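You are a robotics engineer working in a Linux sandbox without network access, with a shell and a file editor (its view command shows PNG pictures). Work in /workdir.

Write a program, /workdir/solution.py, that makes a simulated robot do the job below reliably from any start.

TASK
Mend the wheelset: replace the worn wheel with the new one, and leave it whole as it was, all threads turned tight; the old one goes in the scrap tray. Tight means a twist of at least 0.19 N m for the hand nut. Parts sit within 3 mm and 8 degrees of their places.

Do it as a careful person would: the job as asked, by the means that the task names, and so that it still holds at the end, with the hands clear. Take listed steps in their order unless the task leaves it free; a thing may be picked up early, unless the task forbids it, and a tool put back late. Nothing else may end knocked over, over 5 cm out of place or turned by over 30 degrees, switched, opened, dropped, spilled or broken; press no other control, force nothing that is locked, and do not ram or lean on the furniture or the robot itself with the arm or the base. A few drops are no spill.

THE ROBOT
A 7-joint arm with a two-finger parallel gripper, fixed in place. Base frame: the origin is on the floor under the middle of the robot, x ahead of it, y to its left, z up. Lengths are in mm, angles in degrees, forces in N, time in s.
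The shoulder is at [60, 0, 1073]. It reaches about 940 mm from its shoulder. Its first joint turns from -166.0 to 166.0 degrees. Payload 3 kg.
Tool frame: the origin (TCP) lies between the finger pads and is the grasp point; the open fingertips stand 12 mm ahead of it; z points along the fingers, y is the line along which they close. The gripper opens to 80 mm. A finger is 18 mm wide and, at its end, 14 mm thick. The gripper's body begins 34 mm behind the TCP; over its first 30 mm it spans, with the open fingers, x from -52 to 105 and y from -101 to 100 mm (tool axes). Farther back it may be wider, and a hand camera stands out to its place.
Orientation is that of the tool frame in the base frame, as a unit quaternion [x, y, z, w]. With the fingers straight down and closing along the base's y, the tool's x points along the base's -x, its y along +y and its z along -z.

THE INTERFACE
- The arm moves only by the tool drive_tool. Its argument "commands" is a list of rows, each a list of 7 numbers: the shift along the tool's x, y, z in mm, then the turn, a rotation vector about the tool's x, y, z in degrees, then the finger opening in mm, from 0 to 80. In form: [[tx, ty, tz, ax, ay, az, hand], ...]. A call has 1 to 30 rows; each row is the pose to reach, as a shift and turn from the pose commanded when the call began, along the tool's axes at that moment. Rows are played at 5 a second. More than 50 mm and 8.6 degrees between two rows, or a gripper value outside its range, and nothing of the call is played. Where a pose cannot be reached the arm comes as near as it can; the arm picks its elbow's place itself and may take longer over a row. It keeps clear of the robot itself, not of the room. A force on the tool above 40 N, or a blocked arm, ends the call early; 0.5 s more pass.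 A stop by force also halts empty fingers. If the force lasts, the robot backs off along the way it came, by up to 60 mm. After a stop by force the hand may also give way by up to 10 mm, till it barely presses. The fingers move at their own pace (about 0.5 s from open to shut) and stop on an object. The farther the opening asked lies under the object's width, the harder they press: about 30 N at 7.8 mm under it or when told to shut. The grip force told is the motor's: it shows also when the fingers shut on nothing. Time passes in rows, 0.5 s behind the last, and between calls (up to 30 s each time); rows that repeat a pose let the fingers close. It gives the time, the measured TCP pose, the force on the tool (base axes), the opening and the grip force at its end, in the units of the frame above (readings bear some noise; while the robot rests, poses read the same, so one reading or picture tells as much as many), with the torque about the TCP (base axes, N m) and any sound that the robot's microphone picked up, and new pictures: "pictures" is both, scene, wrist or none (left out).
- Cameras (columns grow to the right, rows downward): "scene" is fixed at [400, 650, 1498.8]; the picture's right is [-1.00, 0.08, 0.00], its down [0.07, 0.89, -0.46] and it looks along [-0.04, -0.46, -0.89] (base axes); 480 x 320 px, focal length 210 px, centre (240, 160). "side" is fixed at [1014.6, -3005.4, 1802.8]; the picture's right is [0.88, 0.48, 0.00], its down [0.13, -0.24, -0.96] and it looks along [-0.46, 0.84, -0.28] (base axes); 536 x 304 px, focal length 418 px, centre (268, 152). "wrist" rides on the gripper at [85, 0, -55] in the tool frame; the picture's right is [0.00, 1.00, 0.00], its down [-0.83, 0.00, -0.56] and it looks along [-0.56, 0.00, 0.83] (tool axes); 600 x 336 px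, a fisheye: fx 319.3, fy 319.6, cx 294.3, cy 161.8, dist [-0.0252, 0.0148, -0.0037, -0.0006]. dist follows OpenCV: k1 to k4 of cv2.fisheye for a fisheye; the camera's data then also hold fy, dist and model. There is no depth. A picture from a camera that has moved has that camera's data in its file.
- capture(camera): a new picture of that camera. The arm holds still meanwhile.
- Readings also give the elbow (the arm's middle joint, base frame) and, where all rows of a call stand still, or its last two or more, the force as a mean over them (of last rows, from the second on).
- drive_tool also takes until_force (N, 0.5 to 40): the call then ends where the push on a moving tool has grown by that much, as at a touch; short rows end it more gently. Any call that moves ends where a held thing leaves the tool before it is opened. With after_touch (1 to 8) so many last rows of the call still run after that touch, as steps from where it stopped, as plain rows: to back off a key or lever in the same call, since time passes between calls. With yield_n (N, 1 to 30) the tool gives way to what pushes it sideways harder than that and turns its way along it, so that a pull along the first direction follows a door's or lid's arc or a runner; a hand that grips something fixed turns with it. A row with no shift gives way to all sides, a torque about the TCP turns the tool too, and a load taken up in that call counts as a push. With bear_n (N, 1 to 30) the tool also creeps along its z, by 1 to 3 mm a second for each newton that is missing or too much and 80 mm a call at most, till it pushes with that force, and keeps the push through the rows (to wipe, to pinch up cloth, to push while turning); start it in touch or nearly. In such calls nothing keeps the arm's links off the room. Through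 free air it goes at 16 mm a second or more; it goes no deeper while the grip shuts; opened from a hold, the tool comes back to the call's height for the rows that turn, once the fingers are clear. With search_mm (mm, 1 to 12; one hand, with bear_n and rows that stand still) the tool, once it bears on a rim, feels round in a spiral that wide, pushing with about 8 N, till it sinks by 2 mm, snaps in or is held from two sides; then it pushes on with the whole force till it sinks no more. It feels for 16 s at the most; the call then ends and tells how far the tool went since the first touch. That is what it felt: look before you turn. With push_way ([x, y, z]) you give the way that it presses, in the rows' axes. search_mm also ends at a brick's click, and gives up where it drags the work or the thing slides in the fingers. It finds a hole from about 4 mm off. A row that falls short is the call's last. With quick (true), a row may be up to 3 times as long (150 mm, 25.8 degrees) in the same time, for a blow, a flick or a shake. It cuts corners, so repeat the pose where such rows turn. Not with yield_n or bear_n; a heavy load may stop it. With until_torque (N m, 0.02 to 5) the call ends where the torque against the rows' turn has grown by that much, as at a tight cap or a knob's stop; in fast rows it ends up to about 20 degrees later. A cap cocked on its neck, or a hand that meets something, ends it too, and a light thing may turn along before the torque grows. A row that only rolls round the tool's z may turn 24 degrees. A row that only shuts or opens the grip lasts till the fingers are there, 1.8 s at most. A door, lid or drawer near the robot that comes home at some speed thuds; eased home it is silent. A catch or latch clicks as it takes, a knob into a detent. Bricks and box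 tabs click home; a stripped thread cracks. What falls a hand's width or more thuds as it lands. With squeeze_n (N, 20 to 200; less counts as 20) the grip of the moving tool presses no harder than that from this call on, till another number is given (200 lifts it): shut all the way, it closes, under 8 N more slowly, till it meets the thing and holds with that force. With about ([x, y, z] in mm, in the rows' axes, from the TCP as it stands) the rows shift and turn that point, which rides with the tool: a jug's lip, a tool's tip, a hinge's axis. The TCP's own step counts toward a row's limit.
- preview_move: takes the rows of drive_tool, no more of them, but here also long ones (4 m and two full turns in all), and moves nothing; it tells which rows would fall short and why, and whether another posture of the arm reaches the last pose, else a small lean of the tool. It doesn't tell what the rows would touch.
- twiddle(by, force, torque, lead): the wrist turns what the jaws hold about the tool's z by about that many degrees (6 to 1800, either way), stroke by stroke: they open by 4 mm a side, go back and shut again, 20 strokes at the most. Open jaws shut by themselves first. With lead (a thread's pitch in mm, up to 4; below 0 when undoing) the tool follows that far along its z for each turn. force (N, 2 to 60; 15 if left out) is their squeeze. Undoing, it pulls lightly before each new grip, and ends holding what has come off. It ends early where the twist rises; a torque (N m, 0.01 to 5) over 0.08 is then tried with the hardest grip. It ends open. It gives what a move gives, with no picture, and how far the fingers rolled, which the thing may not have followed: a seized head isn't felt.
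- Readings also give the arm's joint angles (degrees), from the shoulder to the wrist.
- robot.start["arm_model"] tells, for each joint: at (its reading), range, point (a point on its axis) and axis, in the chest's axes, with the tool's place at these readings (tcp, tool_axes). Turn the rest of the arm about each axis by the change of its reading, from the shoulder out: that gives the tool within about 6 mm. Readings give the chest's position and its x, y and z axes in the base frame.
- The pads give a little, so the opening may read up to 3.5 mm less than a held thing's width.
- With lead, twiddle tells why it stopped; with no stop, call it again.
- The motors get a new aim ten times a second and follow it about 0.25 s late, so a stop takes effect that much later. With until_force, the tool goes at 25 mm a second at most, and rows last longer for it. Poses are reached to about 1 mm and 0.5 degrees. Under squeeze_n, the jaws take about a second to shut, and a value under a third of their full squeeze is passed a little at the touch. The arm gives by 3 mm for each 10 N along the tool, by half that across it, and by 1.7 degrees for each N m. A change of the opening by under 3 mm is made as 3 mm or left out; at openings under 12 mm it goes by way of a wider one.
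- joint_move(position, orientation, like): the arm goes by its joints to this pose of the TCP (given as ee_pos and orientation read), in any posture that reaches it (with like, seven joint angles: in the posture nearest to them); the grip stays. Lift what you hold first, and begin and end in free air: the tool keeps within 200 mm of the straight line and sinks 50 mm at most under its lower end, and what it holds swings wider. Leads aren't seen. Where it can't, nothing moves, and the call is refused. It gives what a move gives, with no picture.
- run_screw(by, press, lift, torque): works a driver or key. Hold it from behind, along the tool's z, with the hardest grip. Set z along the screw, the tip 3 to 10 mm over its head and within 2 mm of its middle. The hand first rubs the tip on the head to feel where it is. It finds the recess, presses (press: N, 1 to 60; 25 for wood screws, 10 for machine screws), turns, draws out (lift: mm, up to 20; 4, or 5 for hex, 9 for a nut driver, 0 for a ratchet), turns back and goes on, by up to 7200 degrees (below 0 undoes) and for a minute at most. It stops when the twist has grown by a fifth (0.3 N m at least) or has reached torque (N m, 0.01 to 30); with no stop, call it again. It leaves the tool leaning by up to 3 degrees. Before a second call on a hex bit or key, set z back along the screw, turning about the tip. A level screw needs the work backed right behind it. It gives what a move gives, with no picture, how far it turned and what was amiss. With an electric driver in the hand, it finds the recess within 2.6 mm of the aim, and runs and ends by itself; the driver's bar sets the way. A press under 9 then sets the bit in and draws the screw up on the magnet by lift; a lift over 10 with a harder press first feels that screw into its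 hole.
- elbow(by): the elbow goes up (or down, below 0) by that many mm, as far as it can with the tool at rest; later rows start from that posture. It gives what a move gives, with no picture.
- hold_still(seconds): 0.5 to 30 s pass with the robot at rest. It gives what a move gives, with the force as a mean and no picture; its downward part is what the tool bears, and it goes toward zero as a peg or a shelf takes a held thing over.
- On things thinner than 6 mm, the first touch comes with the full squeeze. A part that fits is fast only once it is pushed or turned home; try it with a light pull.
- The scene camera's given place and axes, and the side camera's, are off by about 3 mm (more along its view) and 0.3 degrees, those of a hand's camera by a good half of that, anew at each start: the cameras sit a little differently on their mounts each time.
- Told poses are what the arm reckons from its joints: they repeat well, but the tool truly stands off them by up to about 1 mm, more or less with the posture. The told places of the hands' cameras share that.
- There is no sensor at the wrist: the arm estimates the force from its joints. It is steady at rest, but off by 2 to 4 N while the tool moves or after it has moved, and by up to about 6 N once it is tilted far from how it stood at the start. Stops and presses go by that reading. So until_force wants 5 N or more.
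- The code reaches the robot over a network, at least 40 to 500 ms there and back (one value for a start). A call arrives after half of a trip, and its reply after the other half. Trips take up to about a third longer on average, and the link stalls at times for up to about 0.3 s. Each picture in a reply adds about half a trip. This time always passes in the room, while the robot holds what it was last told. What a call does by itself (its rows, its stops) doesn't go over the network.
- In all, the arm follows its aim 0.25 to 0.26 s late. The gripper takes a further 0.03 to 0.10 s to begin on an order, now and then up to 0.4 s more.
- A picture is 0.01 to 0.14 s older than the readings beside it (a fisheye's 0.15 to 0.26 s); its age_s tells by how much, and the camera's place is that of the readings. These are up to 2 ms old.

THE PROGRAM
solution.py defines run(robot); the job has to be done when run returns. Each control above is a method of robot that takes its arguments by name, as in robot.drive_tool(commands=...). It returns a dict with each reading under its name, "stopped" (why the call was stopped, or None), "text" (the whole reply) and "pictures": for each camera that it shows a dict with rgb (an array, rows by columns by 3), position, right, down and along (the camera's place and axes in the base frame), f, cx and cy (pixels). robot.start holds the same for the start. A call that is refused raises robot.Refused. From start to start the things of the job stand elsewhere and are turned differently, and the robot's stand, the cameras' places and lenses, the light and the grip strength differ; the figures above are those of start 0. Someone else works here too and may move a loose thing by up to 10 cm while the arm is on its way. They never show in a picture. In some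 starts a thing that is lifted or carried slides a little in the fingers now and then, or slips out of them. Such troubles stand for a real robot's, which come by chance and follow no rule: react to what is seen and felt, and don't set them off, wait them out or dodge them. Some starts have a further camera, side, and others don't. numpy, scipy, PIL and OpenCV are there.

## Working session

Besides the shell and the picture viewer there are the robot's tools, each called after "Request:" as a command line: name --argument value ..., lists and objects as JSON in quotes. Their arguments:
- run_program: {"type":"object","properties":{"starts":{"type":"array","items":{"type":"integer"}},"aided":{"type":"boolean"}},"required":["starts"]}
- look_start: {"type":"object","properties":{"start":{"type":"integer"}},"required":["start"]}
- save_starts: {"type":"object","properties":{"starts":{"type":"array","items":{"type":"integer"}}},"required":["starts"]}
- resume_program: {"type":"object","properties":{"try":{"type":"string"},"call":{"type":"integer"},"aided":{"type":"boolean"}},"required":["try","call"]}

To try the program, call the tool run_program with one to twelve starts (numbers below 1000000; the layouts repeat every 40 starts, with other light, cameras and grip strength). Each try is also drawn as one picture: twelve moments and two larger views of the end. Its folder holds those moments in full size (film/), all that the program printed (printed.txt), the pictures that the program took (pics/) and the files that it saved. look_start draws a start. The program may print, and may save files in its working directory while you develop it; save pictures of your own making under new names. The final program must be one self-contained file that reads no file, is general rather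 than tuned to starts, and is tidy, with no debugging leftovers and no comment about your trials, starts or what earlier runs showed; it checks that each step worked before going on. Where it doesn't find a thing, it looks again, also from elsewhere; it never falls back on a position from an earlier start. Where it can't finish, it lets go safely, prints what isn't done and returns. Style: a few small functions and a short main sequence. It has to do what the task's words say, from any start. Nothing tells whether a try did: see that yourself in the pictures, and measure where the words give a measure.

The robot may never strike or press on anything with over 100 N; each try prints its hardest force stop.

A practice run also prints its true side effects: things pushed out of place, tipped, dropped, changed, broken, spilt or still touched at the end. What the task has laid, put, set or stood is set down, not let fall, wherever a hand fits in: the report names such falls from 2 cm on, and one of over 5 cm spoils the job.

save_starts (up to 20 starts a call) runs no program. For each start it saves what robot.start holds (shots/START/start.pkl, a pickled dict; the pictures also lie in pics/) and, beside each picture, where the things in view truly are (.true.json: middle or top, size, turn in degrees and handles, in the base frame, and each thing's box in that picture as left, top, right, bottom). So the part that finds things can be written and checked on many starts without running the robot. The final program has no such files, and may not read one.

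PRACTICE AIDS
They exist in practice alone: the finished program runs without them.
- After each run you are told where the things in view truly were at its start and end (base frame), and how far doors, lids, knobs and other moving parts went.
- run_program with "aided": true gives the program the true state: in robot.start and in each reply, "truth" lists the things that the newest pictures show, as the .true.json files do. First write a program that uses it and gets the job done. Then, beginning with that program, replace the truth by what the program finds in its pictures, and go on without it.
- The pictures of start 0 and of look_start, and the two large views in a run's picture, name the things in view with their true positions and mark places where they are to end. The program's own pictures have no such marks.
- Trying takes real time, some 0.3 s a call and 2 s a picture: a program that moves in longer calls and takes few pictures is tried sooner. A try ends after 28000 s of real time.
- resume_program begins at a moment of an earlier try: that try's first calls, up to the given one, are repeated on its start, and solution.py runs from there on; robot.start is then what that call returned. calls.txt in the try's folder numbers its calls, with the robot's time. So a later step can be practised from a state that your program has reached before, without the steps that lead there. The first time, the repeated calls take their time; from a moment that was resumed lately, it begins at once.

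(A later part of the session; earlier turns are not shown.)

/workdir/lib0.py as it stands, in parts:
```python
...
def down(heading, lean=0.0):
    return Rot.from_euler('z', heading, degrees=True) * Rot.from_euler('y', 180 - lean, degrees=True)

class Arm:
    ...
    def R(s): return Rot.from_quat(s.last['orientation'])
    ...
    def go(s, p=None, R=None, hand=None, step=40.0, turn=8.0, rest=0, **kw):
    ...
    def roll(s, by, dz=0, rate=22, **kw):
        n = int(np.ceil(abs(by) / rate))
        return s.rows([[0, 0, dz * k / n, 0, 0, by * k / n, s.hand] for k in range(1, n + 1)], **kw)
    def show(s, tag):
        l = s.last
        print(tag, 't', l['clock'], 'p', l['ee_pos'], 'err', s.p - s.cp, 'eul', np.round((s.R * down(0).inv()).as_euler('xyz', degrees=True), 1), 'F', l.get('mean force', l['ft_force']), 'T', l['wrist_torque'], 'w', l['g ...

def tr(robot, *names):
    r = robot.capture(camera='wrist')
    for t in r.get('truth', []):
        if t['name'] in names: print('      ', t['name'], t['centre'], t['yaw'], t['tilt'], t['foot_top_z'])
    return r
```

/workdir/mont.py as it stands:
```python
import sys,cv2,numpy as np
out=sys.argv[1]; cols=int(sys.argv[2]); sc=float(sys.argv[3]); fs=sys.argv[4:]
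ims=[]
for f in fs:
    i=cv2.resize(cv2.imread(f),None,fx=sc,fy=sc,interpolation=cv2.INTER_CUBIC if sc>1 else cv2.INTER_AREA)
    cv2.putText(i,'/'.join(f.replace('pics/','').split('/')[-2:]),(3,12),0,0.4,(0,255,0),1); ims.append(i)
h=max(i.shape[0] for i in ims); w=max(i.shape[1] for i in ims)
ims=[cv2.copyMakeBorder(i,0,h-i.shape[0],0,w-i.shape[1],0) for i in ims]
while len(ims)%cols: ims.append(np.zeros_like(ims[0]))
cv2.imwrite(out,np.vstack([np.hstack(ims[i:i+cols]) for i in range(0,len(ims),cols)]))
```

Request:
resume_program --try "006_start0" --call 161 --aided true

```text
start 0: the program ran to its end; ended at 360 s after 109 calls; force stops 0; side effects: none; picture: runs/007_start0/film.png
truly, at the start (base frame, mm): roughing wheel middle [575.0, 448.0, 784.0], turned -45.0 degrees; polishing wheel middle [575.0, 448.0, 812.0], turned -45.0 degrees; new wheel middle [544.0, 620.0, 754.0], turned 12.0 degrees; clamp flange middle [575.0, 448.0, 859.0], turned -45.0 degrees; hand nut middle [575.0, 448.0, 878.0], turned -45.0 degrees; worn wheel middle [575.0, 448.0, 840.0], turned -45.0 degrees; scrap tray top [718.0, 368.0, 744.0], turned 135.0 degrees; spray carton middle [296.0, 550.0, 751.0], turned 45.0 degrees
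truly, at the end (base frame, mm): roughing wheel middle [575.0, 448.0, 784.0], turned -45.0 degrees; polishing wheel middle [575.0, 448.0, 812.0], turned -45.0 degrees; new wheel middle [544.0, 622.0, 754.0], turned 12.0 degrees; clamp flange middle [575.0, 448.0, 855.0], turned -60.0 degrees; hand nut middle [395.0, 359.0, 752.0], turned -173.0 degrees; worn wheel middle [718.0, 368.0, 758.0], turned -45.0 degrees; scrap tray top [718.0, 368.0, 744.0], turned 135.0 degrees; scrap tray middle [718.0, 368.0, 750.0], turned -45.0 degrees; leaflet middle [802.0, 636.0, 873.0], turned -47.0 degrees; cloth carton middle [382.0, 634.0, 749.0], turned 45.0 degrees; spray carton middle [296.0, 550.0, 751.0], turned 45.0 degrees; battery middle [808.0, 206.0, 768.0], turned -45.0 degrees; lens stop middle [857.0, 263.0, 762.0], turned -45.0 degrees; battery middle [832.0, 182.0, 768.0], turned -45.0 degrees; teal mailer right inner wall middle [275.0, 651.0, 741.0], turned to 0.0 degrees (shut 90.0, open 0.0); lens table middle [942.0, 341.0, 749.0], turned 45.0 degrees
truly, parts that move: teal mailer right inner wall turns from 90 (shut) to 0 (open) degrees: 0 at the start, 0 to 0 on the way, 0 at the end; teal mailer right wall top turns from 90 (shut) to 0 (open) degrees: 0 at the start, 0 to 0 on the way, 0 at the end; teal mailer right outer wall turns from 90 (shut) to 0 (open) degrees: -0 at the start, -0 to -0 on the way, -0 at the end; teal mailer right front ear turns from 90 (shut) to 0 (open) degrees: -0 at the start, -0 to -0 on the way, -0 at the end; teal mailer right back ear turns from 90 (shut) to 0 (open) degrees: 0 at the start, 0 to 0 on the way, 0 at the end; teal mailer right lid wing turns from 90 (shut) to 0 (open) degrees: 0 at the start, 0 to 0 on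 the way, 0 at the end
None
       clamp flange [575.0, 448.0, 855.0] -59.0 5 [846.0, 864.0]
       clamp flange [575.0, 448.0, 855.0] -60.0 6 [846.0, 864.0]
shut t 328.3 p [441.0, 383.9, 757.6] err [ 0.  -0.1  0.6] eul [ 0.2  0.2 45. ] F [0.54, 0.53, 0.5] T [-0.12, 0.15, 0.08] w 0.0 g 20.2 j7 1.5 stop None
       hand nut [395.0, 359.0, 752.0] -173.0 0 [740.0, 764.0]
ins (0, 0) t 337.0 p [575.2, 448.1, 897.4] err [0. 0. 0.] eul [ 0.2  0.3 45. ] F [-0.3, -0.2, -0.1] T [-0.02, 0.07, 0.02] w 0.0 g 20.6 j7 -3.8 stop stopped in row 10: the force on the tool changed by as much as was asked; the commanded pose now lies on the row's line, as far along as the tool got
       hand nut [395.0, 359.0, 752.0] -173.0 0 [740.0, 764.0]
ins (1, 0) t 341.5 p [575.5, 448.2, 897.2] err [0. 0. 0.] eul [-0.  -0.1 45. ] F [0.1, 0.5, 1.0] T [-0.07, -0.04, 0.07] w 0.0 g 20.2 j7 -3.5 stop stopped in row 10: the force on the tool changed by as much as was asked; the commanded pose now lies on the row's line, as far along as the tool got
       hand nut [395.0, 359.0, 752.0] -173.0 0 [740.0, 764.0]
ins (0, 2) t 346.1 p [575.4, 449.8, 897.1] err [0. 0. 0.] eul [-0.1 -0.1 45.1] F [0.4, 1.3, 1.1] T [-0.16, 0.16, 0.01] w 0.0 g 20.7 j7 -3.3 stop stopped in row 10: the force on the tool changed by as much as was asked; the commanded pose now lies on the row's line, as far along as the tool got
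       hand nut [395.0, 359.0, 752.0] -173.0 0 [740.0, 764.0]
ins (-3, 0) t 350.7 p [571.4, 448.3, 897.3] err [0. 0. 0.] eul [-0.1  0.  45.1] F [-0.5, -0.5, 0.6] T [-0.05, 0.1, -0.04] w 0.0 g 20.8 j7 -3.1 stop stopped in row 10: the force on the tool changed by as much as was asked; the commanded pose now lies on the row's line, as far along as the tool got
       hand nut [395.0, 359.0, 752.0] -173.0 0 [740.0, 764.0]
ins (0, -5) t 355.2 p [575.4, 443.0, 897.1] err [0. 0. 0.] eul [-0.1  0.  44.6] F [-0.4, 1.0, 1.5] T [-0.19, 0.03, 0.0] w 0.0 g 20.7 j7 -3.1 stop stopped in row 10: the force on the tool changed by as much as was asked; the commanded pose now lies on the row's line, as far along as the tool got
       hand nut [395.0, 359.0, 752.0] -173.0 0 [740.0, 764.0]
ins (0, 0) t 359.8 p [575.1, 447.5, 897.2] err [0. 0. 0.] eul [ 0.2 -0.3 45. ] F [-0.1, -0.1, 0.6] T [-0.08, 0.02, 0.06] w 0.0 g 20.2 j7 -3.5 stop stopped in row 10: the force on the tool changed by as much as was asked; the commanded pose now lies on the row's line, as far along as the tool got
       hand nut [395.0, 359.0, 752.0] -173.0 0 [740.0, 764.0]
```

```bash
cd /workdir; cat runs/007*/printed.txt | sed 's/err \[[^]]*\]//; s/: the force on the tool changed.*//' | head -34 | cut -c1-200; tail -2 runs/007*/calls.txt
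```

```text
       new wheel [544.0, 620.0, 754.0] 12.0 0 [740.0, 768.0]
touch t 219.8 p [543.1, 620.2, 768.2]  eul [ 0.3 -0.  60.1] F [-0.4, -0.2, 0.9] T [-0.12, 0.0, 0.02] w 70.3 g 0.0 j7 -8.7 stop stopped in row 19
shut t 223.2 p [543.9, 619.5, 769.5]  eul [-0.1 -0.1 60.1] F [0.1, 0.95, 0.15] T [-0.2, 0.06, 0.15] w 45.5 g 29.9 j7 -8.7 stop None
       new wheel [544.0, 620.0, 754.0] 12.0 0 [741.0, 768.0]
over t 227.9 p [574.5, 448.0, 928.6]  eul [ 0.1 -0.1  2.7] F [0.01, 0.8, -0.23] T [-0.08, 0.0, 0.06] w 0.0 g 23.6 j7 33.2 stop None
       new wheel [544.0, 622.0, 754.0] 12.0 0 [740.0, 768.0]
ins (0, 0) 0 t 232.5 p [575.0, 447.5, 897.2]  eul [ 0.1 -0.1  2.7] F [-1.3, -0.9, 2.6] T [-0.03, 0.1, 0.02] w 0.0 g 22.8 j7 32.9 stop stopped in row 11
       new wheel [544.0, 622.0, 754.0] 12.0 0 [740.0, 768.0]
ins (1.5, 0) 0 t 237.7 p [575.3, 448.4, 897.2]  eul [-0.2  0.2  3.1] F [-0.8, -0.9, -0.5] T [0.08, -0.14, 0.07] w 0.0 g 23.7 j7 32.8 stop stopped in row 11
       new wheel [544.0, 622.0, 754.0] 12.0 0 [740.0, 768.0]
ins (0, 3) 0 t 242.9 p [575.6, 450.9, 897.1]  eul [-0.1  0.1  3.1] F [0.9, 0.1, 0.5] T [-0.18, 0.15, 0.0] w 0.0 g 23.4 j7 33.2 stop stopped in row 11
       new wheel [544.0, 622.0, 754.0] 12.0 0 [740.0, 768.0]
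ins (-4.5, 0) 0 t 248.0 p [570.5, 448.2, 897.1]  eul [0.  0.  3.1] F [-1.3, 0.6, 1.8] T [-0.12, -0.04, -0.03] w 0.0 g 23.7 j7 33.5 stop stopped in row 11
       new wheel [544.0, 622.0, 754.0] 12.0 0 [740.0, 768.0]
ins (0, 0) 6 t 253.2 p [575.0, 448.0, 897.2]  eul [ 0.5 -0.   8.9] F [0.4, 0.5, 1.0] T [-0.1, -0.03, 0.02] w 0.0 g 23.0 j7 27.7 stop stopped in row 11
       new wheel [544.0, 622.0, 754.0] 12.0 0 [740.0, 768.0]
ins (0, 0) -12 t 258.5 p [575.3, 448.2, 897.2]  eul [-0.   0.  -8.9] F [-1.4, -0.9, 4.2] T [-0.1, 0.14, -0.02] w 0.0 g 23.3 j7 44.7 stop stopped in row 11
       new wheel [544.0, 622.0, 754.0] 12.0 0 [740.0, 768.0]
ins (0, 0) 20 t 264.1 p [574.9, 447.9, 897.2]  eul [-0.3  0.1 22.8] F [-0.7, -1.5, 0.6] T [0.1, 0.02, -0.01] w 0.0 g 23.6 j7 15.9 stop stopped in row 11
       new wheel [544.0, 622.0, 754.0] 12.0 0 [740.0, 768.0]
ins (0, 0) 40 t 270.1 p [575.3, 448.2, 897.2]  eul [ 0.   0.  42.8] F [0.1, -0.4, 0.3] T [0.05, 0.03, 0.01] w 0.0 g 23.1 j7 -2.6 stop stopped in row 10
       new wheel [544.0, 622.0, 754.0] 12.0 0 [740.0, 768.0]
ins (0, 0) 0 t 275.4 p [574.2, 448.3, 897.3]  eul [ 0.2 -0.1  3.1] F [-0.1, 0.5, -0.1] T [-0.18, -0.01, -0.03] w 0.0 g 23.2 j7 34.5 stop stopped in row 10
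       new wheel [544.0, 622.0, 754.0] 12.0 0 [740.0, 768.0]
       new wheel [544.0, 622.0, 754.0] 12.0 0 [740.0, 768.0]
shut t 284.3 p [513.0, 312.4, 753.4]  eul [-0.1  0.  45. ] F [1.23, 0.91, 0.72] T [-0.15, 0.08, 0.12] w 53.1 g 30.3 j7 -13.2 stop None
       clamp flange [512.0, 312.0, 746.0] -49.0 0 [740.0, 752.0]
ins (0, 0) t 294.5 p [575.5, 447.8, 862.8]  eul [-0.1  0.  45. ] F [0.3, -0.3, -0.1] T [0.08, -0.03, 0.01] w 53.1 g 29.6 j7 -5.0 stop stopped in row 16
       clamp flange [575.0, 447.0, 856.0] -52.0 3 [848.0, 863.0]
ins (1.5, 0) t 301.1 p [575.8, 448.4, 862.7]  eul [-0.1  0.  45. ] F [-0.3, 1.0, 1.1] T [-0.05, 0.18, 0.06] w 52.8 g 29.4 j7 -4.8 stop stopped in row 16
       clamp flange [575.0, 447.0, 856.0] -52.0 7 [846.0, 865.0]
ins (0, 3) t 307.6 p [575.5, 448.8, 862.4]  eul [-0.1  0.1 45. ] F [-2.0, -4.9, 2.3] T [0.02, 0.04, 0.08] w 52.8 g 29.0 j7 -4.5 stop stopped in row 16
       clamp flange [575.0, 448.0, 855.0] -52.0 8 [845.0, 865.0]
ins (-4.5, 0) t 313.4 p [570.7, 449.3, 875.6]  eul [ 0.1 -0.3 45. ] F [2.5, 0.7, 0.7] T [-0.16, 0.27, 0.07] w 52.1 g 26.6 j7 -4.3 stop stopped in row 13
269 359.8 s drive_tool
270 359.9 s capture
```

```bash
cd /workdir && F=($(ls runs/007*/pics/*wrist.png)); echo ${#F[@]}; python3 mont.py v/a.png 3 1 ${F[0]} ${F[1]} ${F[2]} ${F[11]} ${F[13]} ${F[14]} ${F[16]} ${F[19]} ${F[20]}; sed -n 160,175p runs/007*/calls.txt
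```

```text
27
160 207.6 s capture
161 211.0 s drive_tool
162 212.0 s drive_tool
163 213.5 s drive_tool
164 215.3 s drive_tool
165 215.3 s capture
166 219.8 s drive_tool
167 221.0 s drive_tool
168 223.2 s drive_tool
169 223.2 s capture
170 224.6 s drive_tool
171 227.9 s drive_tool
172 228.0 s capture
173 228.8 s drive_tool
174 229.8 s drive_tool
175 232.5 s drive_tool
```

View /workdir/v/a.png

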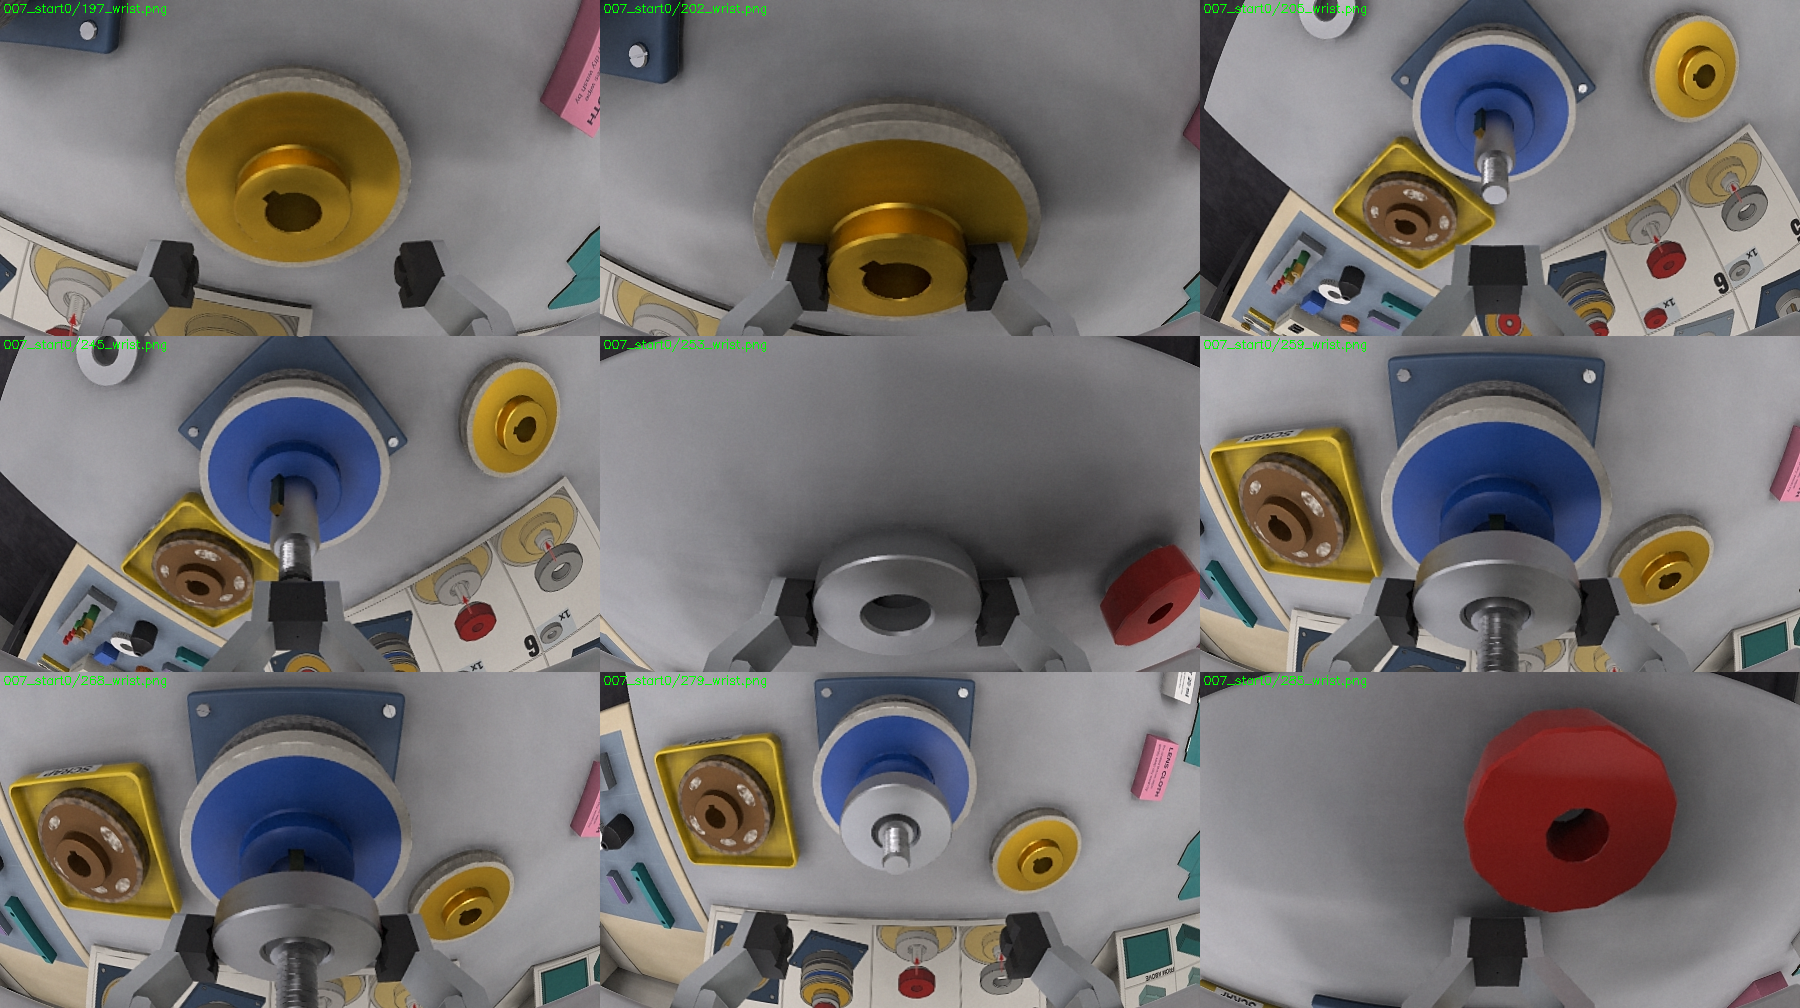

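```bash
cd /workdir && sed -i "s/'stop', l\['stopped'\])/'stop', (l['stopped'] or '')[:50], l.get('sound',''), l.get('sounds',''))/; s/ 'err', s.p - s.cp,//" lib0.py; cat lib0.py > solution.py; cat >> solution.py <<'EOF'

def run(robot):
    a = Arm(robot); a.hand = 0
    c = np.array([575, 448.]); n = np.array([544, 620.])
    for k in range(3):
        for z in (775, 785, 800, 830):
            a.go([*n, z], step=5 if k == 0 else 20); a.show('lift'); r = tr(robot, 'new wheel')
            if a.last['stopped'] or a.last['gripper_width'] < 30: print(a.last['text']); break
        else: break
        n = np.array([t for t in r['truth'] if t['name'] == 'new wheel'][0]['centre'][:2])
        a.go(hand=70); a.go([*n, 800]); a.go([*n, 769.3], down(60), step=5, rest=2); a.go(hand=0); a.show('shut')
    a.go([*n, 930], step=20); a.go([*c, 930], down(3), rest=2); a.show('over'); tr(robot, 'new wheel')
    if a.last['gripper_width'] < 30: return
    for off, ang in (((0,0),0), ((1.5,0),0), ((0,3),0), ((-4.5,0),0), ((0,0),6), ((0,0),-12), ((0,0),20), ((0,0),40), ((0,0),0)):
        a.go([*c, 930], down(3), step=10)
        a.go([*(c + off), 920], down(3 + ang), rest=1)
        a.go([*(c + off), 848], step=3, until_force=8); a.show(f'ins {off} {ang}'); tr(robot, 'new wheel')
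        if a.last['gripper_width'] < 30: return
EOF
```

```text
(no output)
```

Request:
resume_program --try "007_start0" --call 168 --aided true

```text
start 0: the program ran to its end; ended at 294 s after 47 calls; force stops 0; side effects: ws bevel is still touched; picture: runs/008_start0/film.png
truly, at the start (base frame, mm): roughing wheel middle [575.0, 448.0, 784.0], turned -45.0 degrees; polishing wheel middle [575.0, 448.0, 812.0], turned -45.0 degrees; new wheel middle [544.0, 620.0, 754.0], turned 12.0 degrees; clamp flange middle [575.0, 448.0, 859.0], turned -45.0 degrees; hand nut middle [575.0, 448.0, 878.0], turned -45.0 degrees; worn wheel middle [575.0, 448.0, 840.0], turned -45.0 degrees; scrap tray top [718.0, 368.0, 744.0], turned 135.0 degrees; spray carton middle [296.0, 550.0, 751.0], turned 45.0 degrees
truly, at the end (base frame, mm): roughing wheel middle [575.0, 448.0, 784.0], turned -45.0 degrees; polishing wheel middle [575.0, 448.0, 812.0], turned -45.0 degrees; new wheel middle [575.0, 448.0, 860.0], turned -38.0 degrees; clamp flange middle [511.0, 313.0, 746.0], turned -48.0 degrees; hand nut middle [441.0, 384.0, 752.0], turned -173.0 degrees; worn wheel middle [718.0, 368.0, 758.0], turned -45.0 degrees; scrap tray top [718.0, 368.0, 744.0], turned 135.0 degrees; scrap tray middle [718.0, 368.0, 750.0], turned -45.0 degrees; leaflet middle [802.0, 636.0, 873.0], turned -47.0 degrees; cloth carton middle [382.0, 634.0, 749.0], turned 45.0 degrees; spray carton middle [296.0, 550.0, 751.0], turned 45.0 degrees; battery middle [808.0, 206.0, 768.0], turned -45.0 degrees; lens stop middle [857.0, 263.0, 762.0], turned -45.0 degrees; battery middle [832.0, 182.0, 768.0], turned -45.0 degrees; teal mailer right inner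 wall middle [275.0, 651.0, 741.0], turned to 0.0 degrees (shut 90.0, open 0.0); lens table middle [942.0, 341.0, 749.0], turned 45.0 degrees
truly, parts that move: teal mailer right inner wall turns from 90 (shut) to 0 (open) degrees: 0 at the start, 0 to 0 on the way, 0 at the end; teal mailer right wall top turns from 90 (shut) to 0 (open) degrees: 0 at the start, 0 to 0 on the way, 0 at the end; teal mailer right back ear turns from 90 (shut) to 0 (open) degrees: 0 at the start, 0 to 0 on the way, 0 at the end; teal mailer right outer wall turns from 90 (shut) to 0 (open) degrees: -0 at the start, -0 to -0 on the way, -0 at the end; teal mailer right front ear turns from 90 (shut) to 0 (open) degrees: -0 at the start, -0 to -0 on the way, -0 at the end; teal mailer right lid wing turns from 90 (shut) to 0 (open) degrees: 0 at the start, 0 to 0 on the way, 0 at the end
ew wheel [544.0, 620.0, 815.0] 12.0 0 [801.0, 829.0]
over t 233.7 p [575.3, 448.5, 930.2] eul [-0.1  0.1  3.1] F [0.27, 0.03, -4.37] T [-0.03, 0.05, 0.02] w 45.5 g 29.8 j7 32.5 stop   
       new wheel [575.0, 449.0, 912.0] -42.0 2 [896.0, 928.0]
ins (0, 0) 0 t 241.1 p [575.1, 448.0, 857.1] eul [-0.1  0.1  3.2] F [-2.0, -0.4, -2.0] T [0.04, -0.17, -0.02] w 45.5 g 29.8 j7 31.6 stop stopped in row 25: the force on the tool changed b  
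       new wheel [575.0, 448.0, 840.0] -42.0 0 [826.0, 853.0]
ins (1.5, 0) 0 t 248.4 p [575.8, 447.9, 874.5] eul [-0.1  0.1  2.7] F [-1.4, 0.0, -2.0] T [-0.09, 0.14, 0.03] w 45.5 g 29.8 j7 32.7 stop stopped in row 18: the force on the tool changed b  
       new wheel [575.0, 448.0, 857.0] -42.0 4 [839.0, 875.0]
ins (0, 3) 0 t 254.2 p [575.7, 451.8, 894.6] eul [-0.1  0.1  3.2] F [-0.4, -1.5, -1.7] T [0.05, -0.09, 0.0] w 45.5 g 29.7 j7 33.0 stop stopped in row 12: the force on the tool changed b  
       new wheel [575.0, 452.0, 877.0] -41.0 4 [859.0, 895.0]
ins (-4.5, 0) 0 t 259.4 p [570.9, 448.3, 894.5] eul [0.  0.  2.6] F [-0.4, -0.1, -2.7] T [-0.1, -0.08, -0.07] w 45.5 g 29.7 j7 33.7 stop stopped in row 11: the force on the tool changed b  
       new wheel [571.0, 448.0, 877.0] -42.0 0 [863.0, 891.0]
ins (0, 0) 6 t 265.9 p [575.7, 448.1, 879.1] eul [ 0.4 -0.1  8.9] F [2.3, -0.1, -2.9] T [0.05, -0.04, -0.07] w 45.5 g 29.5 j7 27.5 stop stopped in row 17: the force on the tool changed b  
       new wheel [575.0, 448.0, 862.0] -35.0 3 [844.0, 880.0]
ins (0, 0) -12 t 273.0 p [574.5, 446.9, 878.4] eul [-0.2 -0.2 -8.6] F [1.8, -0.7, -3.0] T [-0.1, 0.02, 0.08] w 45.5 g 29.6 j7 44.5 stop stopped in row 18: the force on the tool changed b  
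       new wheel [575.0, 447.0, 861.0] -52.0 1 [845.0, 876.0]
ins (0, 0) 20 t 280.1 p [575.9, 448.6, 881.5] eul [-0.1 -0.1 22.7] F [2.0, 0.1, -2.0] T [-0.2, -0.2, 0.07] w 45.2 g 28.8 j7 15.9 stop stopped in row 16: the force on the tool changed b  
       new wheel [575.0, 448.0, 864.0] -20.0 5 [844.0, 884.0]
ins (0, 0) 40 t 287.4 p [574.8, 447.8, 882.1] eul [ 0.3  0.  42.8] F [3.3, 0.8, -2.8] T [-0.05, -0.15, 0.09] w 45.2 g 28.9 j7 -2.6 stop stopped in row 16: the force on the tool changed b  
       new wheel [574.0, 448.0, 864.0] 1.0 1 [849.0, 880.0]
ins (0, 0) 0 t 294.1 p [575.2, 448.0, 877.7] eul [0.  0.  3.2] F [1.1, 0.0, -3.1] T [0.13, -0.13, -0.08] w 45.2 g 28.6 j7 34.4 stop stopped in row 18: the force on the tool changed b  
       new wheel [575.0, 448.0, 860.0] -38.0 2 [844.0, 877.0]
```

```bash
cd /workdir; cat runs/008*/printed.txt | head -44 | cut -c1-200; tail -2 runs/008*/calls.txt
```

```text
lift t 224.2 p [544.1, 620.3, 774.7] eul [-0.1 -0.1 60.1] F [-0.5, 1.1, -4.0] T [-0.18, -0.03, 0.11] w 45.5 g 30.1 j7 -8.6 stop   
       new wheel [544.0, 620.0, 760.0] 12.0 0 [746.0, 774.0]
lift t 226.0 p [543.8, 620.2, 784.9] eul [-0.1 -0.2 60.1] F [0.5, -0.2, -4.1] T [0.03, 0.01, 0.0] w 45.5 g 30.0 j7 -8.6 stop   
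       new wheel [544.0, 620.0, 770.0] 12.0 0 [756.0, 784.0]
lift t 227.4 p [544.1, 620.3, 800.1] eul [-0.1 -0.2 60.1] F [-0.7, 0.2, -4.1] T [-0.03, -0.15, 0.01] w 45.5 g 29.9 j7 -8.6 stop   
       new wheel [544.0, 620.0, 785.0] 12.0 0 [771.0, 799.0]
lift t 229.5 p [544.1, 620.4, 830.1] eul [-0.1 -0.2 60.1] F [1.0, 0.5, -4.7] T [-0.01, 0.12, -0.08] w 45.5 g 30.0 j7 -8.6 stop   
       new wheel [544.0, 620.0, 815.0] 12.0 0 [801.0, 829.0]
over t 233.7 p [575.3, 448.5, 930.2] eul [-0.1  0.1  3.1] F [0.27, 0.03, -4.37] T [-0.03, 0.05, 0.02] w 45.5 g 29.8 j7 32.5 stop   
       new wheel [575.0, 449.0, 912.0] -42.0 2 [896.0, 928.0]
ins (0, 0) 0 t 241.1 p [575.1, 448.0, 857.1] eul [-0.1  0.1  3.2] F [-2.0, -0.4, -2.0] T [0.04, -0.17, -0.02] w 45.5 g 29.8 j7 31.6 stop stopped in row 25: the force on the tool changed b  
       new wheel [575.0, 448.0, 840.0] -42.0 0 [826.0, 853.0]
ins (1.5, 0) 0 t 248.4 p [575.8, 447.9, 874.5] eul [-0.1  0.1  2.7] F [-1.4, 0.0, -2.0] T [-0.09, 0.14, 0.03] w 45.5 g 29.8 j7 32.7 stop stopped in row 18: the force on the tool changed b  
       new wheel [575.0, 448.0, 857.0] -42.0 4 [839.0, 875.0]
ins (0, 3) 0 t 254.2 p [575.7, 451.8, 894.6] eul [-0.1  0.1  3.2] F [-0.4, -1.5, -1.7] T [0.05, -0.09, 0.0] w 45.5 g 29.7 j7 33.0 stop stopped in row 12: the force on the tool changed b  
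       new wheel [575.0, 452.0, 877.0] -41.0 4 [859.0, 895.0]
ins (-4.5, 0) 0 t 259.4 p [570.9, 448.3, 894.5] eul [0.  0.  2.6] F [-0.4, -0.1, -2.7] T [-0.1, -0.08, -0.07] w 45.5 g 29.7 j7 33.7 stop stopped in row 11: the force on the tool changed b  
       new wheel [571.0, 448.0, 877.0] -42.0 0 [863.0, 891.0]
ins (0, 0) 6 t 265.9 p [575.7, 448.1, 879.1] eul [ 0.4 -0.1  8.9] F [2.3, -0.1, -2.9] T [0.05, -0.04, -0.07] w 45.5 g 29.5 j7 27.5 stop stopped in row 17: the force on the tool changed b  
       new wheel [575.0, 448.0, 862.0] -35.0 3 [844.0, 880.0]
ins (0, 0) -12 t 273.0 p [574.5, 446.9, 878.4] eul [-0.2 -0.2 -8.6] F [1.8, -0.7, -3.0] T [-0.1, 0.02, 0.08] w 45.5 g 29.6 j7 44.5 stop stopped in row 18: the force on the tool changed b  
       new wheel [575.0, 447.0, 861.0] -52.0 1 [845.0, 876.0]
ins (0, 0) 20 t 280.1 p [575.9, 448.6, 881.5] eul [-0.1 -0.1 22.7] F [2.0, 0.1, -2.0] T [-0.2, -0.2, 0.07] w 45.2 g 28.8 j7 15.9 stop stopped in row 16: the force on the tool changed b  
       new wheel [575.0, 448.0, 864.0] -20.0 5 [844.0, 884.0]
ins (0, 0) 40 t 287.4 p [574.8, 447.8, 882.1] eul [ 0.3  0.  42.8] F [3.3, 0.8, -2.8] T [-0.05, -0.15, 0.09] w 45.2 g 28.9 j7 -2.6 stop stopped in row 16: the force on the tool changed b  
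       new wheel [574.0, 448.0, 864.0] 1.0 1 [849.0, 880.0]
ins (0, 0) 0 t 294.1 p [575.2, 448.0, 877.7] eul [0.  0.  3.2] F [1.1, 0.0, -3.1] T [0.13, -0.13, -0.08] w 45.2 g 28.6 j7 34.4 stop stopped in row 18: the force on the tool changed b  
       new wheel [575.0, 448.0, 860.0] -38.0 2 [844.0, 877.0]
214 294.1 s drive_tool
215 294.2 s capture
```

```bash
cd /workdir && cat > dev.py <<'EOF'
import pickle,json,glob,numpy as np,cv2
np.set_printoptions(suppress=True, precision=2, linewidth=200)
def truth(s):
    T={}
    for f in glob.glob(f'/workdir/shots/{s}/pics/*.true.json'):
        for t in json.load(open(f))['things']: T[t['name']]=t
    return T
def start(s): return pickle.load(open(f'/workdir/shots/{s}/start.pkl','rb'))
def load(f):
    p=json.load(open(f[:-4]+'.json'))
    for k in ('position','right','down','along','dist'):
        if k in p: p[k]=np.array(p[k],float)
    p['rgb']=cv2.imread(f)[:,:,::-1].copy(); return p
def project(p,X):
    d=(np.asarray(X,float)-p['position'])@np.array([p['right'],p['down'],p['along']]).T
    if 'dist' in p:
        r=np.hypot(d[...,0],d[...,1])+1e-9; th=np.arctan2(r,d[...,2]); k=p['dist']
        s=th*(1+k[0]*th**2+k[1]*th**4+k[2]*th**6+k[3]*th**8)/r
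    else: s=1/np.maximum(d[...,2],1e-6)
    return np.stack([p['cx']+p['f']*s*d[...,0],p['cy']+p.get('fy',p['f'])*s*d[...,1]],-1)
def sample(p,X,img=None):
    uv=project(p,X).astype(np.float32)
    return cv2.remap(p['rgb'] if img is None else img,uv[...,0],uv[...,1],cv2.INTER_LINEAR)
EOF
python3 -c "
from dev import *
ims=[]
for s in range(40):
    T=truth(s); c=np.array(T['hand nut']['centre'][:2]); y=np.radians(T['worn wheel']['yaw']); R=np.array([[np.cos(y),-np.sin(y)],[np.sin(y),np.cos(y)]])
    n=np.array(T['new wheel']['centre'][:2]); t=T['scrap tray']; t=np.array(t.get('top',t.get('centre'))[:2]); sh=np.array([60,0])
    rad=(n-sh)/np.linalg.norm(n-sh); d=c-n
    print(s,'new',np.int32((n-c)@R),'dist',int(np.linalg.norm(d)),'stack in radial frame',int(d@rad),int(rad[0]*d[1]-rad[1]*d[0]),'reach new',int(np.linalg.norm(n-sh)),'tray',int(np.linalg.norm(t-sh)),'nut',int(np.linalg.norm(c-sh)),'robot',np.int32((sh-c)@R))
    if s in (0,2,4,5,8,12):
        g=np.mgrid[400:-400:-2,-500:500:2]; P=np.stack([g[1],g[0]],-1)@R.T+c; X=np.dstack([P,np.full(P.shape[:2],740)])
        im=sample(start(s)['pictures']['wrist'],X)[:,:,::-1].copy(); im[::50,::3]=(0,255,0); im[::3,::50]=(0,255,0); ims.append(im)
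cv2.imwrite('v/a.png',np.vstack([np.hstack(ims[:3]),np.hstack(ims[3:])]))
"
```

```text
0 new [-143   99] dist 174 stack in radial frame -116 -130 reach new 786 tray 753 nut 682 robot [ -47 -680]
1 new [-163   28] dist 165 stack in radial frame -90 -138 reach new 716 tray 677 nut 641 robot [ 117 -630]
2 new [-37 119] dist 125 stack in radial frame -109 -61 reach new 767 tray 762 nut 661 robot [-197 -630]
3 new [-142   47] dist 149 stack in radial frame -105 -106 reach new 792 tray 709 nut 695 robot [ 209 -663]
4 new [-188  108] dist 217 stack in radial frame -118 -182 reach new 790 tray 786 nut 696 robot [-147 -680]
5 new [-148   33] dist 151 stack in radial frame -36 -147 reach new 756 tray 819 nut 734 robot [-130 -723]
6 new [-142  118] dist 184 stack in radial frame -176 -53 reach new 817 tray 626 nut 642 robot [ 309 -563]
7 new [-157  -98] dist 185 stack in radial frame 31 -182 reach new 674 tray 770 nut 729 robot [  99 -723]
8 new [-141  -32] dist 145 stack in radial frame -45 -137 reach new 758 tray 732 nut 726 robot [ 252 -680]
9 new [-155   60] dist 166 stack in radial frame -4 -166 reach new 671 tray 818 nut 687 robot [-380 -573]
10 new [-144   73] dist 161 stack in radial frame -72 -144 reach new 754 tray 786 nut 696 robot [-147 -680]
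11 new [-169  -19] dist 170 stack in radial frame -100 -138 reach new 695 tray 593 nut 610 robot [ 302 -530]
12 new [-158   41] dist 163 stack in radial frame -156 -46 reach new 780 tray 539 nut 625 robot [ 510 -363]
13 new [-159   93] dist 184 stack in radial frame -88 -161 reach new 766 tray 793 nut 696 robot [-180 -673]
14 new [-156  -25] dist 158 stack in radial frame -106 -117 reach new 785 tray 634 nut 689 robot [ 459 -513]
15 new [-67 120] dist 138 stack in radial frame -138 0 reach new 748 tray 593 nut 610 robot [ 302 -530]
16 new [-166   64] dist 177 stack in radial frame -144 -103 reach new 868 tray 724 nut 731 robot [ 309 -663]
17 new [-156   48] dist 163 stack in radial frame -16 -162 reach new 633 tray 756 nut 637 robot [-280 -573]
18 new [-145   14] dist 145 stack in radial frame -92 -112 reach new 815 tray 724 nut 731 robot [ 309 -663]
19 new [-35 110] dist 115 stack in radial frame -113 23 reach new 792 tray 655 nut 679 robot [ 352 -580]
20 new [-139  -53] dist 149 stack in radial frame -115 -94 reach new 839 tray 617 nut 730 robot [ 660 -313]
21 new [-166  118] dist 203 stack in radial frame -110 -171 reach new 749 tray 762 nut 661 robot [-197 -630]
22 new [ -7 110] dist 110 stack in radial frame -110 9 reach new 748 tray 677 nut 638 robot [ 102 -630]
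23 new [-143  -67] dist 157 stack in radial frame 64 -144 reach new 656 tray 819 nut 734 robot [-130 -723]
24 new [-150   16] dist 150 stack in radial frame -84 -125 reach new 768 tray 709 nut 695 robot [ 209 -663]
25 new [-156   22] dist 158 stack in radial frame -118 -105 reach new 789 tray 655 nut 679 robot [ 352 -580]
26 new [-161   16] dist 162 stack in radial frame -81 -140 reach new 764 tray 725 nut 697 robot [ 152 -680]
27 new [-138  -74] dist 157 stack in radial frame -25 -155 reach new 639 tray 633 nut 633 robot [ 252 -580]
28 new [-152  -60] dist 164 stack in radial frame -62 -151 reach new 725 tray 655 nut 679 robot [ 352 -580]
29 new [-157   82] dist 178 stack in radial frame -144 -103 reach new 799 tray 677 nut 662 robot [ 202 -630]
30 new [-134   66] dist 149 stack in radial frame -133 -67 reach new 809 tray 655 nut 679 robot [ 352 -580]
31 new [-159   37] dist 163 stack in radial frame 4 -163 reach new 681 tray 826 nut 705 robot [-330 -623]
32 new [-164   36] dist 167 stack in radial frame -128 -107 reach new 693 tray 567 nut 575 robot [ 259 -513]
33 new [-139   99] dist 170 stack in radial frame -152 -77 reach new 860 tray 715 nut 712 robot [ 259 -663]
34 new [-150   -7] dist 150 stack in radial frame -88 -122 reach new 800 tray 703 nut 722 robot [ 352 -630]
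35 new [-171   88] dist 193 stack in radial frame -164 -100 reach new 842 tray 684 nut 685 robot [ 267 -630]
36 new [-10 111] dist 111 stack in radial frame -105 -36 reach new 704 tray 703 nut 600 robot [-180 -573]
37 new [-126  106] dist 165 stack in radial frame -124 -108 reach new 847 tray 791 nut 730 robot [   2 -730]
38 new [-146  112] dist 184 stack in radial frame -174 -58 reach new 814 tray 626 nut 642 robot [ 309 -563]
39 new [-141   77] dist 161 stack in radial frame -66 -147 reach new 710 tray 762 nut 661 robot [-197 -630]
```

View /workdir/v/a.png

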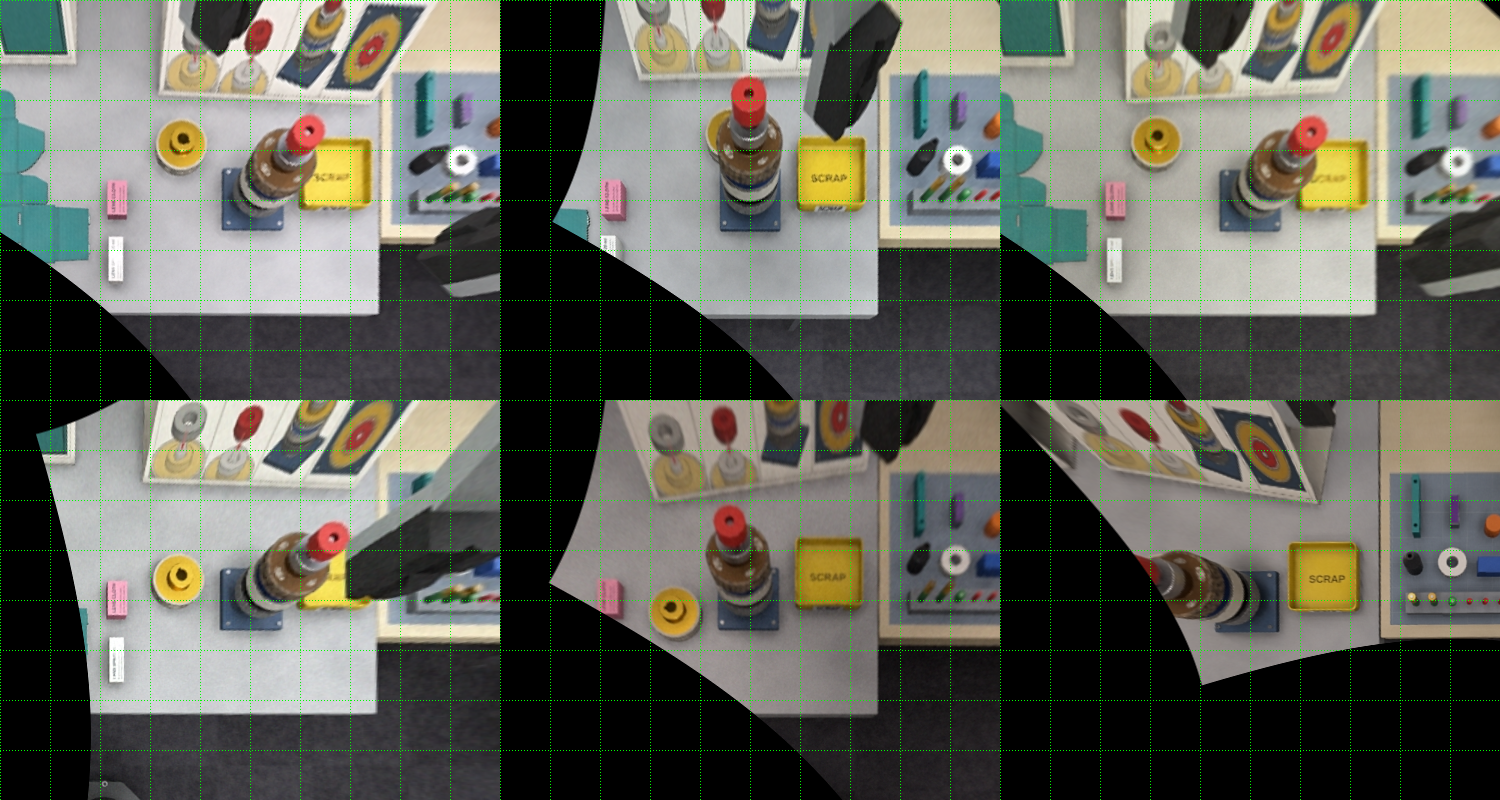

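```bash
cd /workdir && grep -n " 241" runs/008*/calls.txt; cat lib0.py > solution.py; cat >> solution.py <<'EOF'

def where(robot, name):
    r = tr(robot, name)
    return np.array([t for t in r['truth'] if t['name'] == name][0]['centre'][:2])

def run(robot):
    a = Arm(robot); a.hand = 0
    c = np.array([575, 448.])
    a.go(hand=70); a.go([*c, 930]); tr(robot, 'new wheel')
    f = np.array([512, 313.])
    a.go([*f, 930], down(45)); a.go([*f, 790]); f = where(robot, 'clamp flange'); a.go([*f, 770]); a.go([*f, 745], step=2, until_force=6); a.show('table'); a.go([*f, a.p[2] + 1], step=4, rest=2); a.go(hand=0); a.show('shut'); tr(robot, 'clamp flange')
    a.go([*f, 920], step=15); 
    for off in ((0,0),(1.5,0),(0,2.5),(0,0)):
        a.go([*c, 910], down(45), step=10)
        a.go([*(c + off), 890], step=10, rest=1)
        a.go([*(c + off), 858], step=3, until_force=8); a.show(f'ins {off}'); tr(robot, 'clamp flange')
    a.go(hand=75); a.go([*c, 930]); tr(robot, 'clamp flange')
    f = np.array([441, 384.])
    a.go([*f, 930], down(45)); a.go([*f, 800]); f = where(robot, 'hand nut'); a.go([*f, 800]); a.go([*f, 757], step=8, rest=2); a.go(hand=0); a.show('shut'); tr(robot, 'hand nut')
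    a.go([*f, 920], step=15); 
    for off in ((0,0),(1,0),(0,2),(-3,0),(0,-5),(0,0)):
        a.go([*c, 915], down(175), step=10)
        a.go([*(c + off), 910], rest=1)
        a.go([*(c + off), 885], step=2, until_force=6); a.show(f'ins {off}'); tr(robot, 'hand nut')
    for i in range(12):
        a.go([*c, a.p[2] - 1.5], hand=0)
        a.roll(240, 1.75 * 240 / 360, rate=12, until_torque=0.4); a.show('turn'); tr(robot, 'hand nut', 'clamp flange')
        if a.last['stopped']: break
        a.go(hand=56); a.go(a.cp + [0, 0, 1.5]); a.roll(-240); a.show('back')
    print(a.last['text'])
    a.go(rest=3); a.show('rest')
    for i in range(14):
        a.roll(2); a.show('more'); tr(robot, 'hand nut')
    print(a.last['text'])
    a.go(hand=56); a.show('open'); tr(robot, 'hand nut')
EOF
```

```text
182:182 241.1 s drive_tool
183:183 241.1 s capture
```

Request:
resume_program --try "008_start0" --call 182 --aided true

```text
start 0: the program ran to its end; ended at 385 s after 121 calls; force stops 1, the hardest at 40 N; side effects: none; picture: runs/009_start0/film.png
truly, at the start (base frame, mm): roughing wheel middle [575.0, 448.0, 784.0], turned -45.0 degrees; polishing wheel middle [575.0, 448.0, 812.0], turned -45.0 degrees; new wheel middle [544.0, 620.0, 754.0], turned 12.0 degrees; clamp flange middle [575.0, 448.0, 859.0], turned -45.0 degrees; hand nut middle [575.0, 448.0, 878.0], turned -45.0 degrees; worn wheel middle [575.0, 448.0, 840.0], turned -45.0 degrees; scrap tray top [718.0, 368.0, 744.0], turned 135.0 degrees; spray carton middle [296.0, 550.0, 751.0], turned 45.0 degrees
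truly, at the end (base frame, mm): roughing wheel middle [575.0, 448.0, 784.0], turned -45.0 degrees; polishing wheel middle [575.0, 448.0, 812.0], turned -45.0 degrees; new wheel middle [575.0, 448.0, 840.0], turned -45.0 degrees; clamp flange middle [575.0, 448.0, 859.0], turned -49.0 degrees; hand nut middle [470.0, 634.0, 752.0], turned 146.0 degrees; worn wheel middle [718.0, 368.0, 758.0], turned -45.0 degrees; scrap tray top [718.0, 368.0, 744.0], turned 135.0 degrees; scrap tray middle [718.0, 368.0, 750.0], turned -45.0 degrees; leaflet middle [802.0, 636.0, 873.0], turned -47.0 degrees; cloth carton middle [382.0, 634.0, 749.0], turned 45.0 degrees; spray carton middle [296.0, 550.0, 751.0], turned 45.0 degrees; battery middle [808.0, 206.0, 768.0], turned -45.0 degrees; lens stop middle [857.0, 263.0, 762.0], turned -45.0 degrees; battery middle [832.0, 182.0, 768.0], turned -45.0 degrees; teal mailer right inner wall middle [275.0, 651.0, 741.0], turned to 0.0 degrees (shut 90.0, open 0.0); lens table middle [942.0, 341.0, 749.0], turned 45.0 degrees
truly, parts that move: teal mailer right inner wall turns from 90 (shut) to 0 (open) degrees: 0 at the start, 0 to 0 on the way, 0 at the end; teal mailer right wall top turns from 90 (shut) to 0 (open) degrees: 0 at the start, 0 to 0 on the way, 0 at the end; teal mailer right lid wing turns from 90 (shut) to 0 (open) degrees: 0 at the start, 0 to 0 on the way, 0 at the end; teal mailer right back ear turns from 90 (shut) to 0 (open) degrees: 0 at the start, 0 to 0 on the way, 0 at the end; teal mailer right outer wall turns from 90 (shut) to 0 (open) degrees: -0 at the start, -0 to -0 on the way, -0 at the end; teal mailer right front ear turns from 90 (shut) to 0 (open) degrees: -0 at the start, -0 to -0 on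 the way, -0 at the end
w 11.2 g 29.8 j7 96.1 stop   
       hand nut [470.0, 634.0, 752.0] 146.0 0 [740.0, 764.0]
more t 376.6 p [574.9, 447.4, 895.7] eul [ -0.1  -0.3 -70.9] F [-1.1, 0.7, -0.5] T [-0.11, -0.02, 0.21] w 11.2 g 30.1 j7 98.0 stop   
       hand nut [470.0, 634.0, 752.0] 146.0 0 [740.0, 764.0]
more t 377.4 p [575.0, 447.3, 895.7] eul [  0.   -0.3 -72.8] F [-0.6, 0.0, -0.2] T [0.0, -0.11, 0.3] w 11.6 g 30.4 j7 99.7 stop   
       hand nut [470.0, 634.0, 752.0] 146.0 0 [740.0, 764.0]
more t 378.3 p [575.0, 447.3, 895.7] eul [  0.   -0.3 -74.8] F [0.2, -0.2, -1.1] T [-0.04, 0.0, 0.32] w 11.2 g 29.8 j7 101.6 stop   
       hand nut [470.0, 634.0, 752.0] 146.0 0 [740.0, 764.0]
more t 379.1 p [574.9, 447.3, 895.7] eul [ -0.   -0.3 -76.7] F [-0.1, -0.4, -1.1] T [-0.05, -0.03, 0.34] w 11.6 g 29.9 j7 103.4 stop   
       hand nut [470.0, 634.0, 752.0] 146.0 0 [740.0, 764.0]
more t 380.0 p [575.0, 447.4, 895.7] eul [ -0.   -0.3 -78.6] F [0.7, 0.7, -0.3] T [-0.11, 0.01, 0.28] w 11.2 g 29.5 j7 105.2 stop   
       hand nut [470.0, 634.0, 752.0] 146.0 0 [740.0, 764.0]
more t 380.9 p [574.9, 447.5, 895.7] eul [ -0.   -0.3 -80.6] F [0.1, 0.5, 0.5] T [-0.13, 0.07, 0.26] w 11.2 g 30.0 j7 107.1 stop   
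       hand nut [470.0, 634.0, 752.0] 146.0 0 [740.0, 764.0]
more t 381.7 p [574.9, 447.3, 895.7] eul [ -0.1  -0.2 -82.6] F [-1.2, -0.9, 0.7] T [-0.01, 0.15, 0.24] w 11.2 g 29.9 j7 108.9 stop   
       hand nut [470.0, 634.0, 752.0] 146.0 0 [740.0, 764.0]
more t 382.6 p [574.9, 447.2, 895.7] eul [ -0.1  -0.2 -84.8] F [0.2, -0.9, 0.4] T [0.1, 0.19, 0.2] w 11.2 g 29.9 j7 110.9 stop   
       hand nut [470.0, 634.0, 752.0] 146.0 0 [740.0, 764.0]
more t 383.5 p [574.7, 447.2, 895.6] eul [ -0.1  -0.2 -87. ] F [0.7, -0.5, 0.2] T [0.03, 0.18, 0.16] w 11.2 g 30.3 j7 112.9 stop   
       hand nut [470.0, 634.0, 752.0] 146.0 0 [740.0, 764.0]
clock: 383.5
ee_pos: [574.7, 447.2, 895.6]
orientation: [0.688, 0.725, -0.002, 0.001]
ft_force: [0.7, -0.5, 0.2]
wrist_torque: [0.03, 0.18, 0.16]
gripper_width: 11.2
grip_force: 30.3
joint angles: [69.2, 40.1, -33.8, 94.4, 26.1, 53.9, 112.9]
elbow: [194.0, 223.0, 1271.0]
joints allow a turn about the tool's z of: [20.0, -360.0]
chest position: [-0.0, -0.0, 1073.0]
chest axes: [[1.0, 0.0, 0.0], [0.0, 1.0, 0.0], [0.0, 0.0, 1.0]]
stops so far: 1, the hardest at 40 N
open t 384.7 p [574.8, 447.2, 895.7] eul [ -0.1  -0.2 -87.2] F [0.89, -0.38, -0.13] T [-0.03, 0.2, -0.04] w 55.8 g 0.0 j7 113.1 stop   
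       hand nut [470.0, 634.0, 752.0] 146.0 0 [740.0, 764.0]
```

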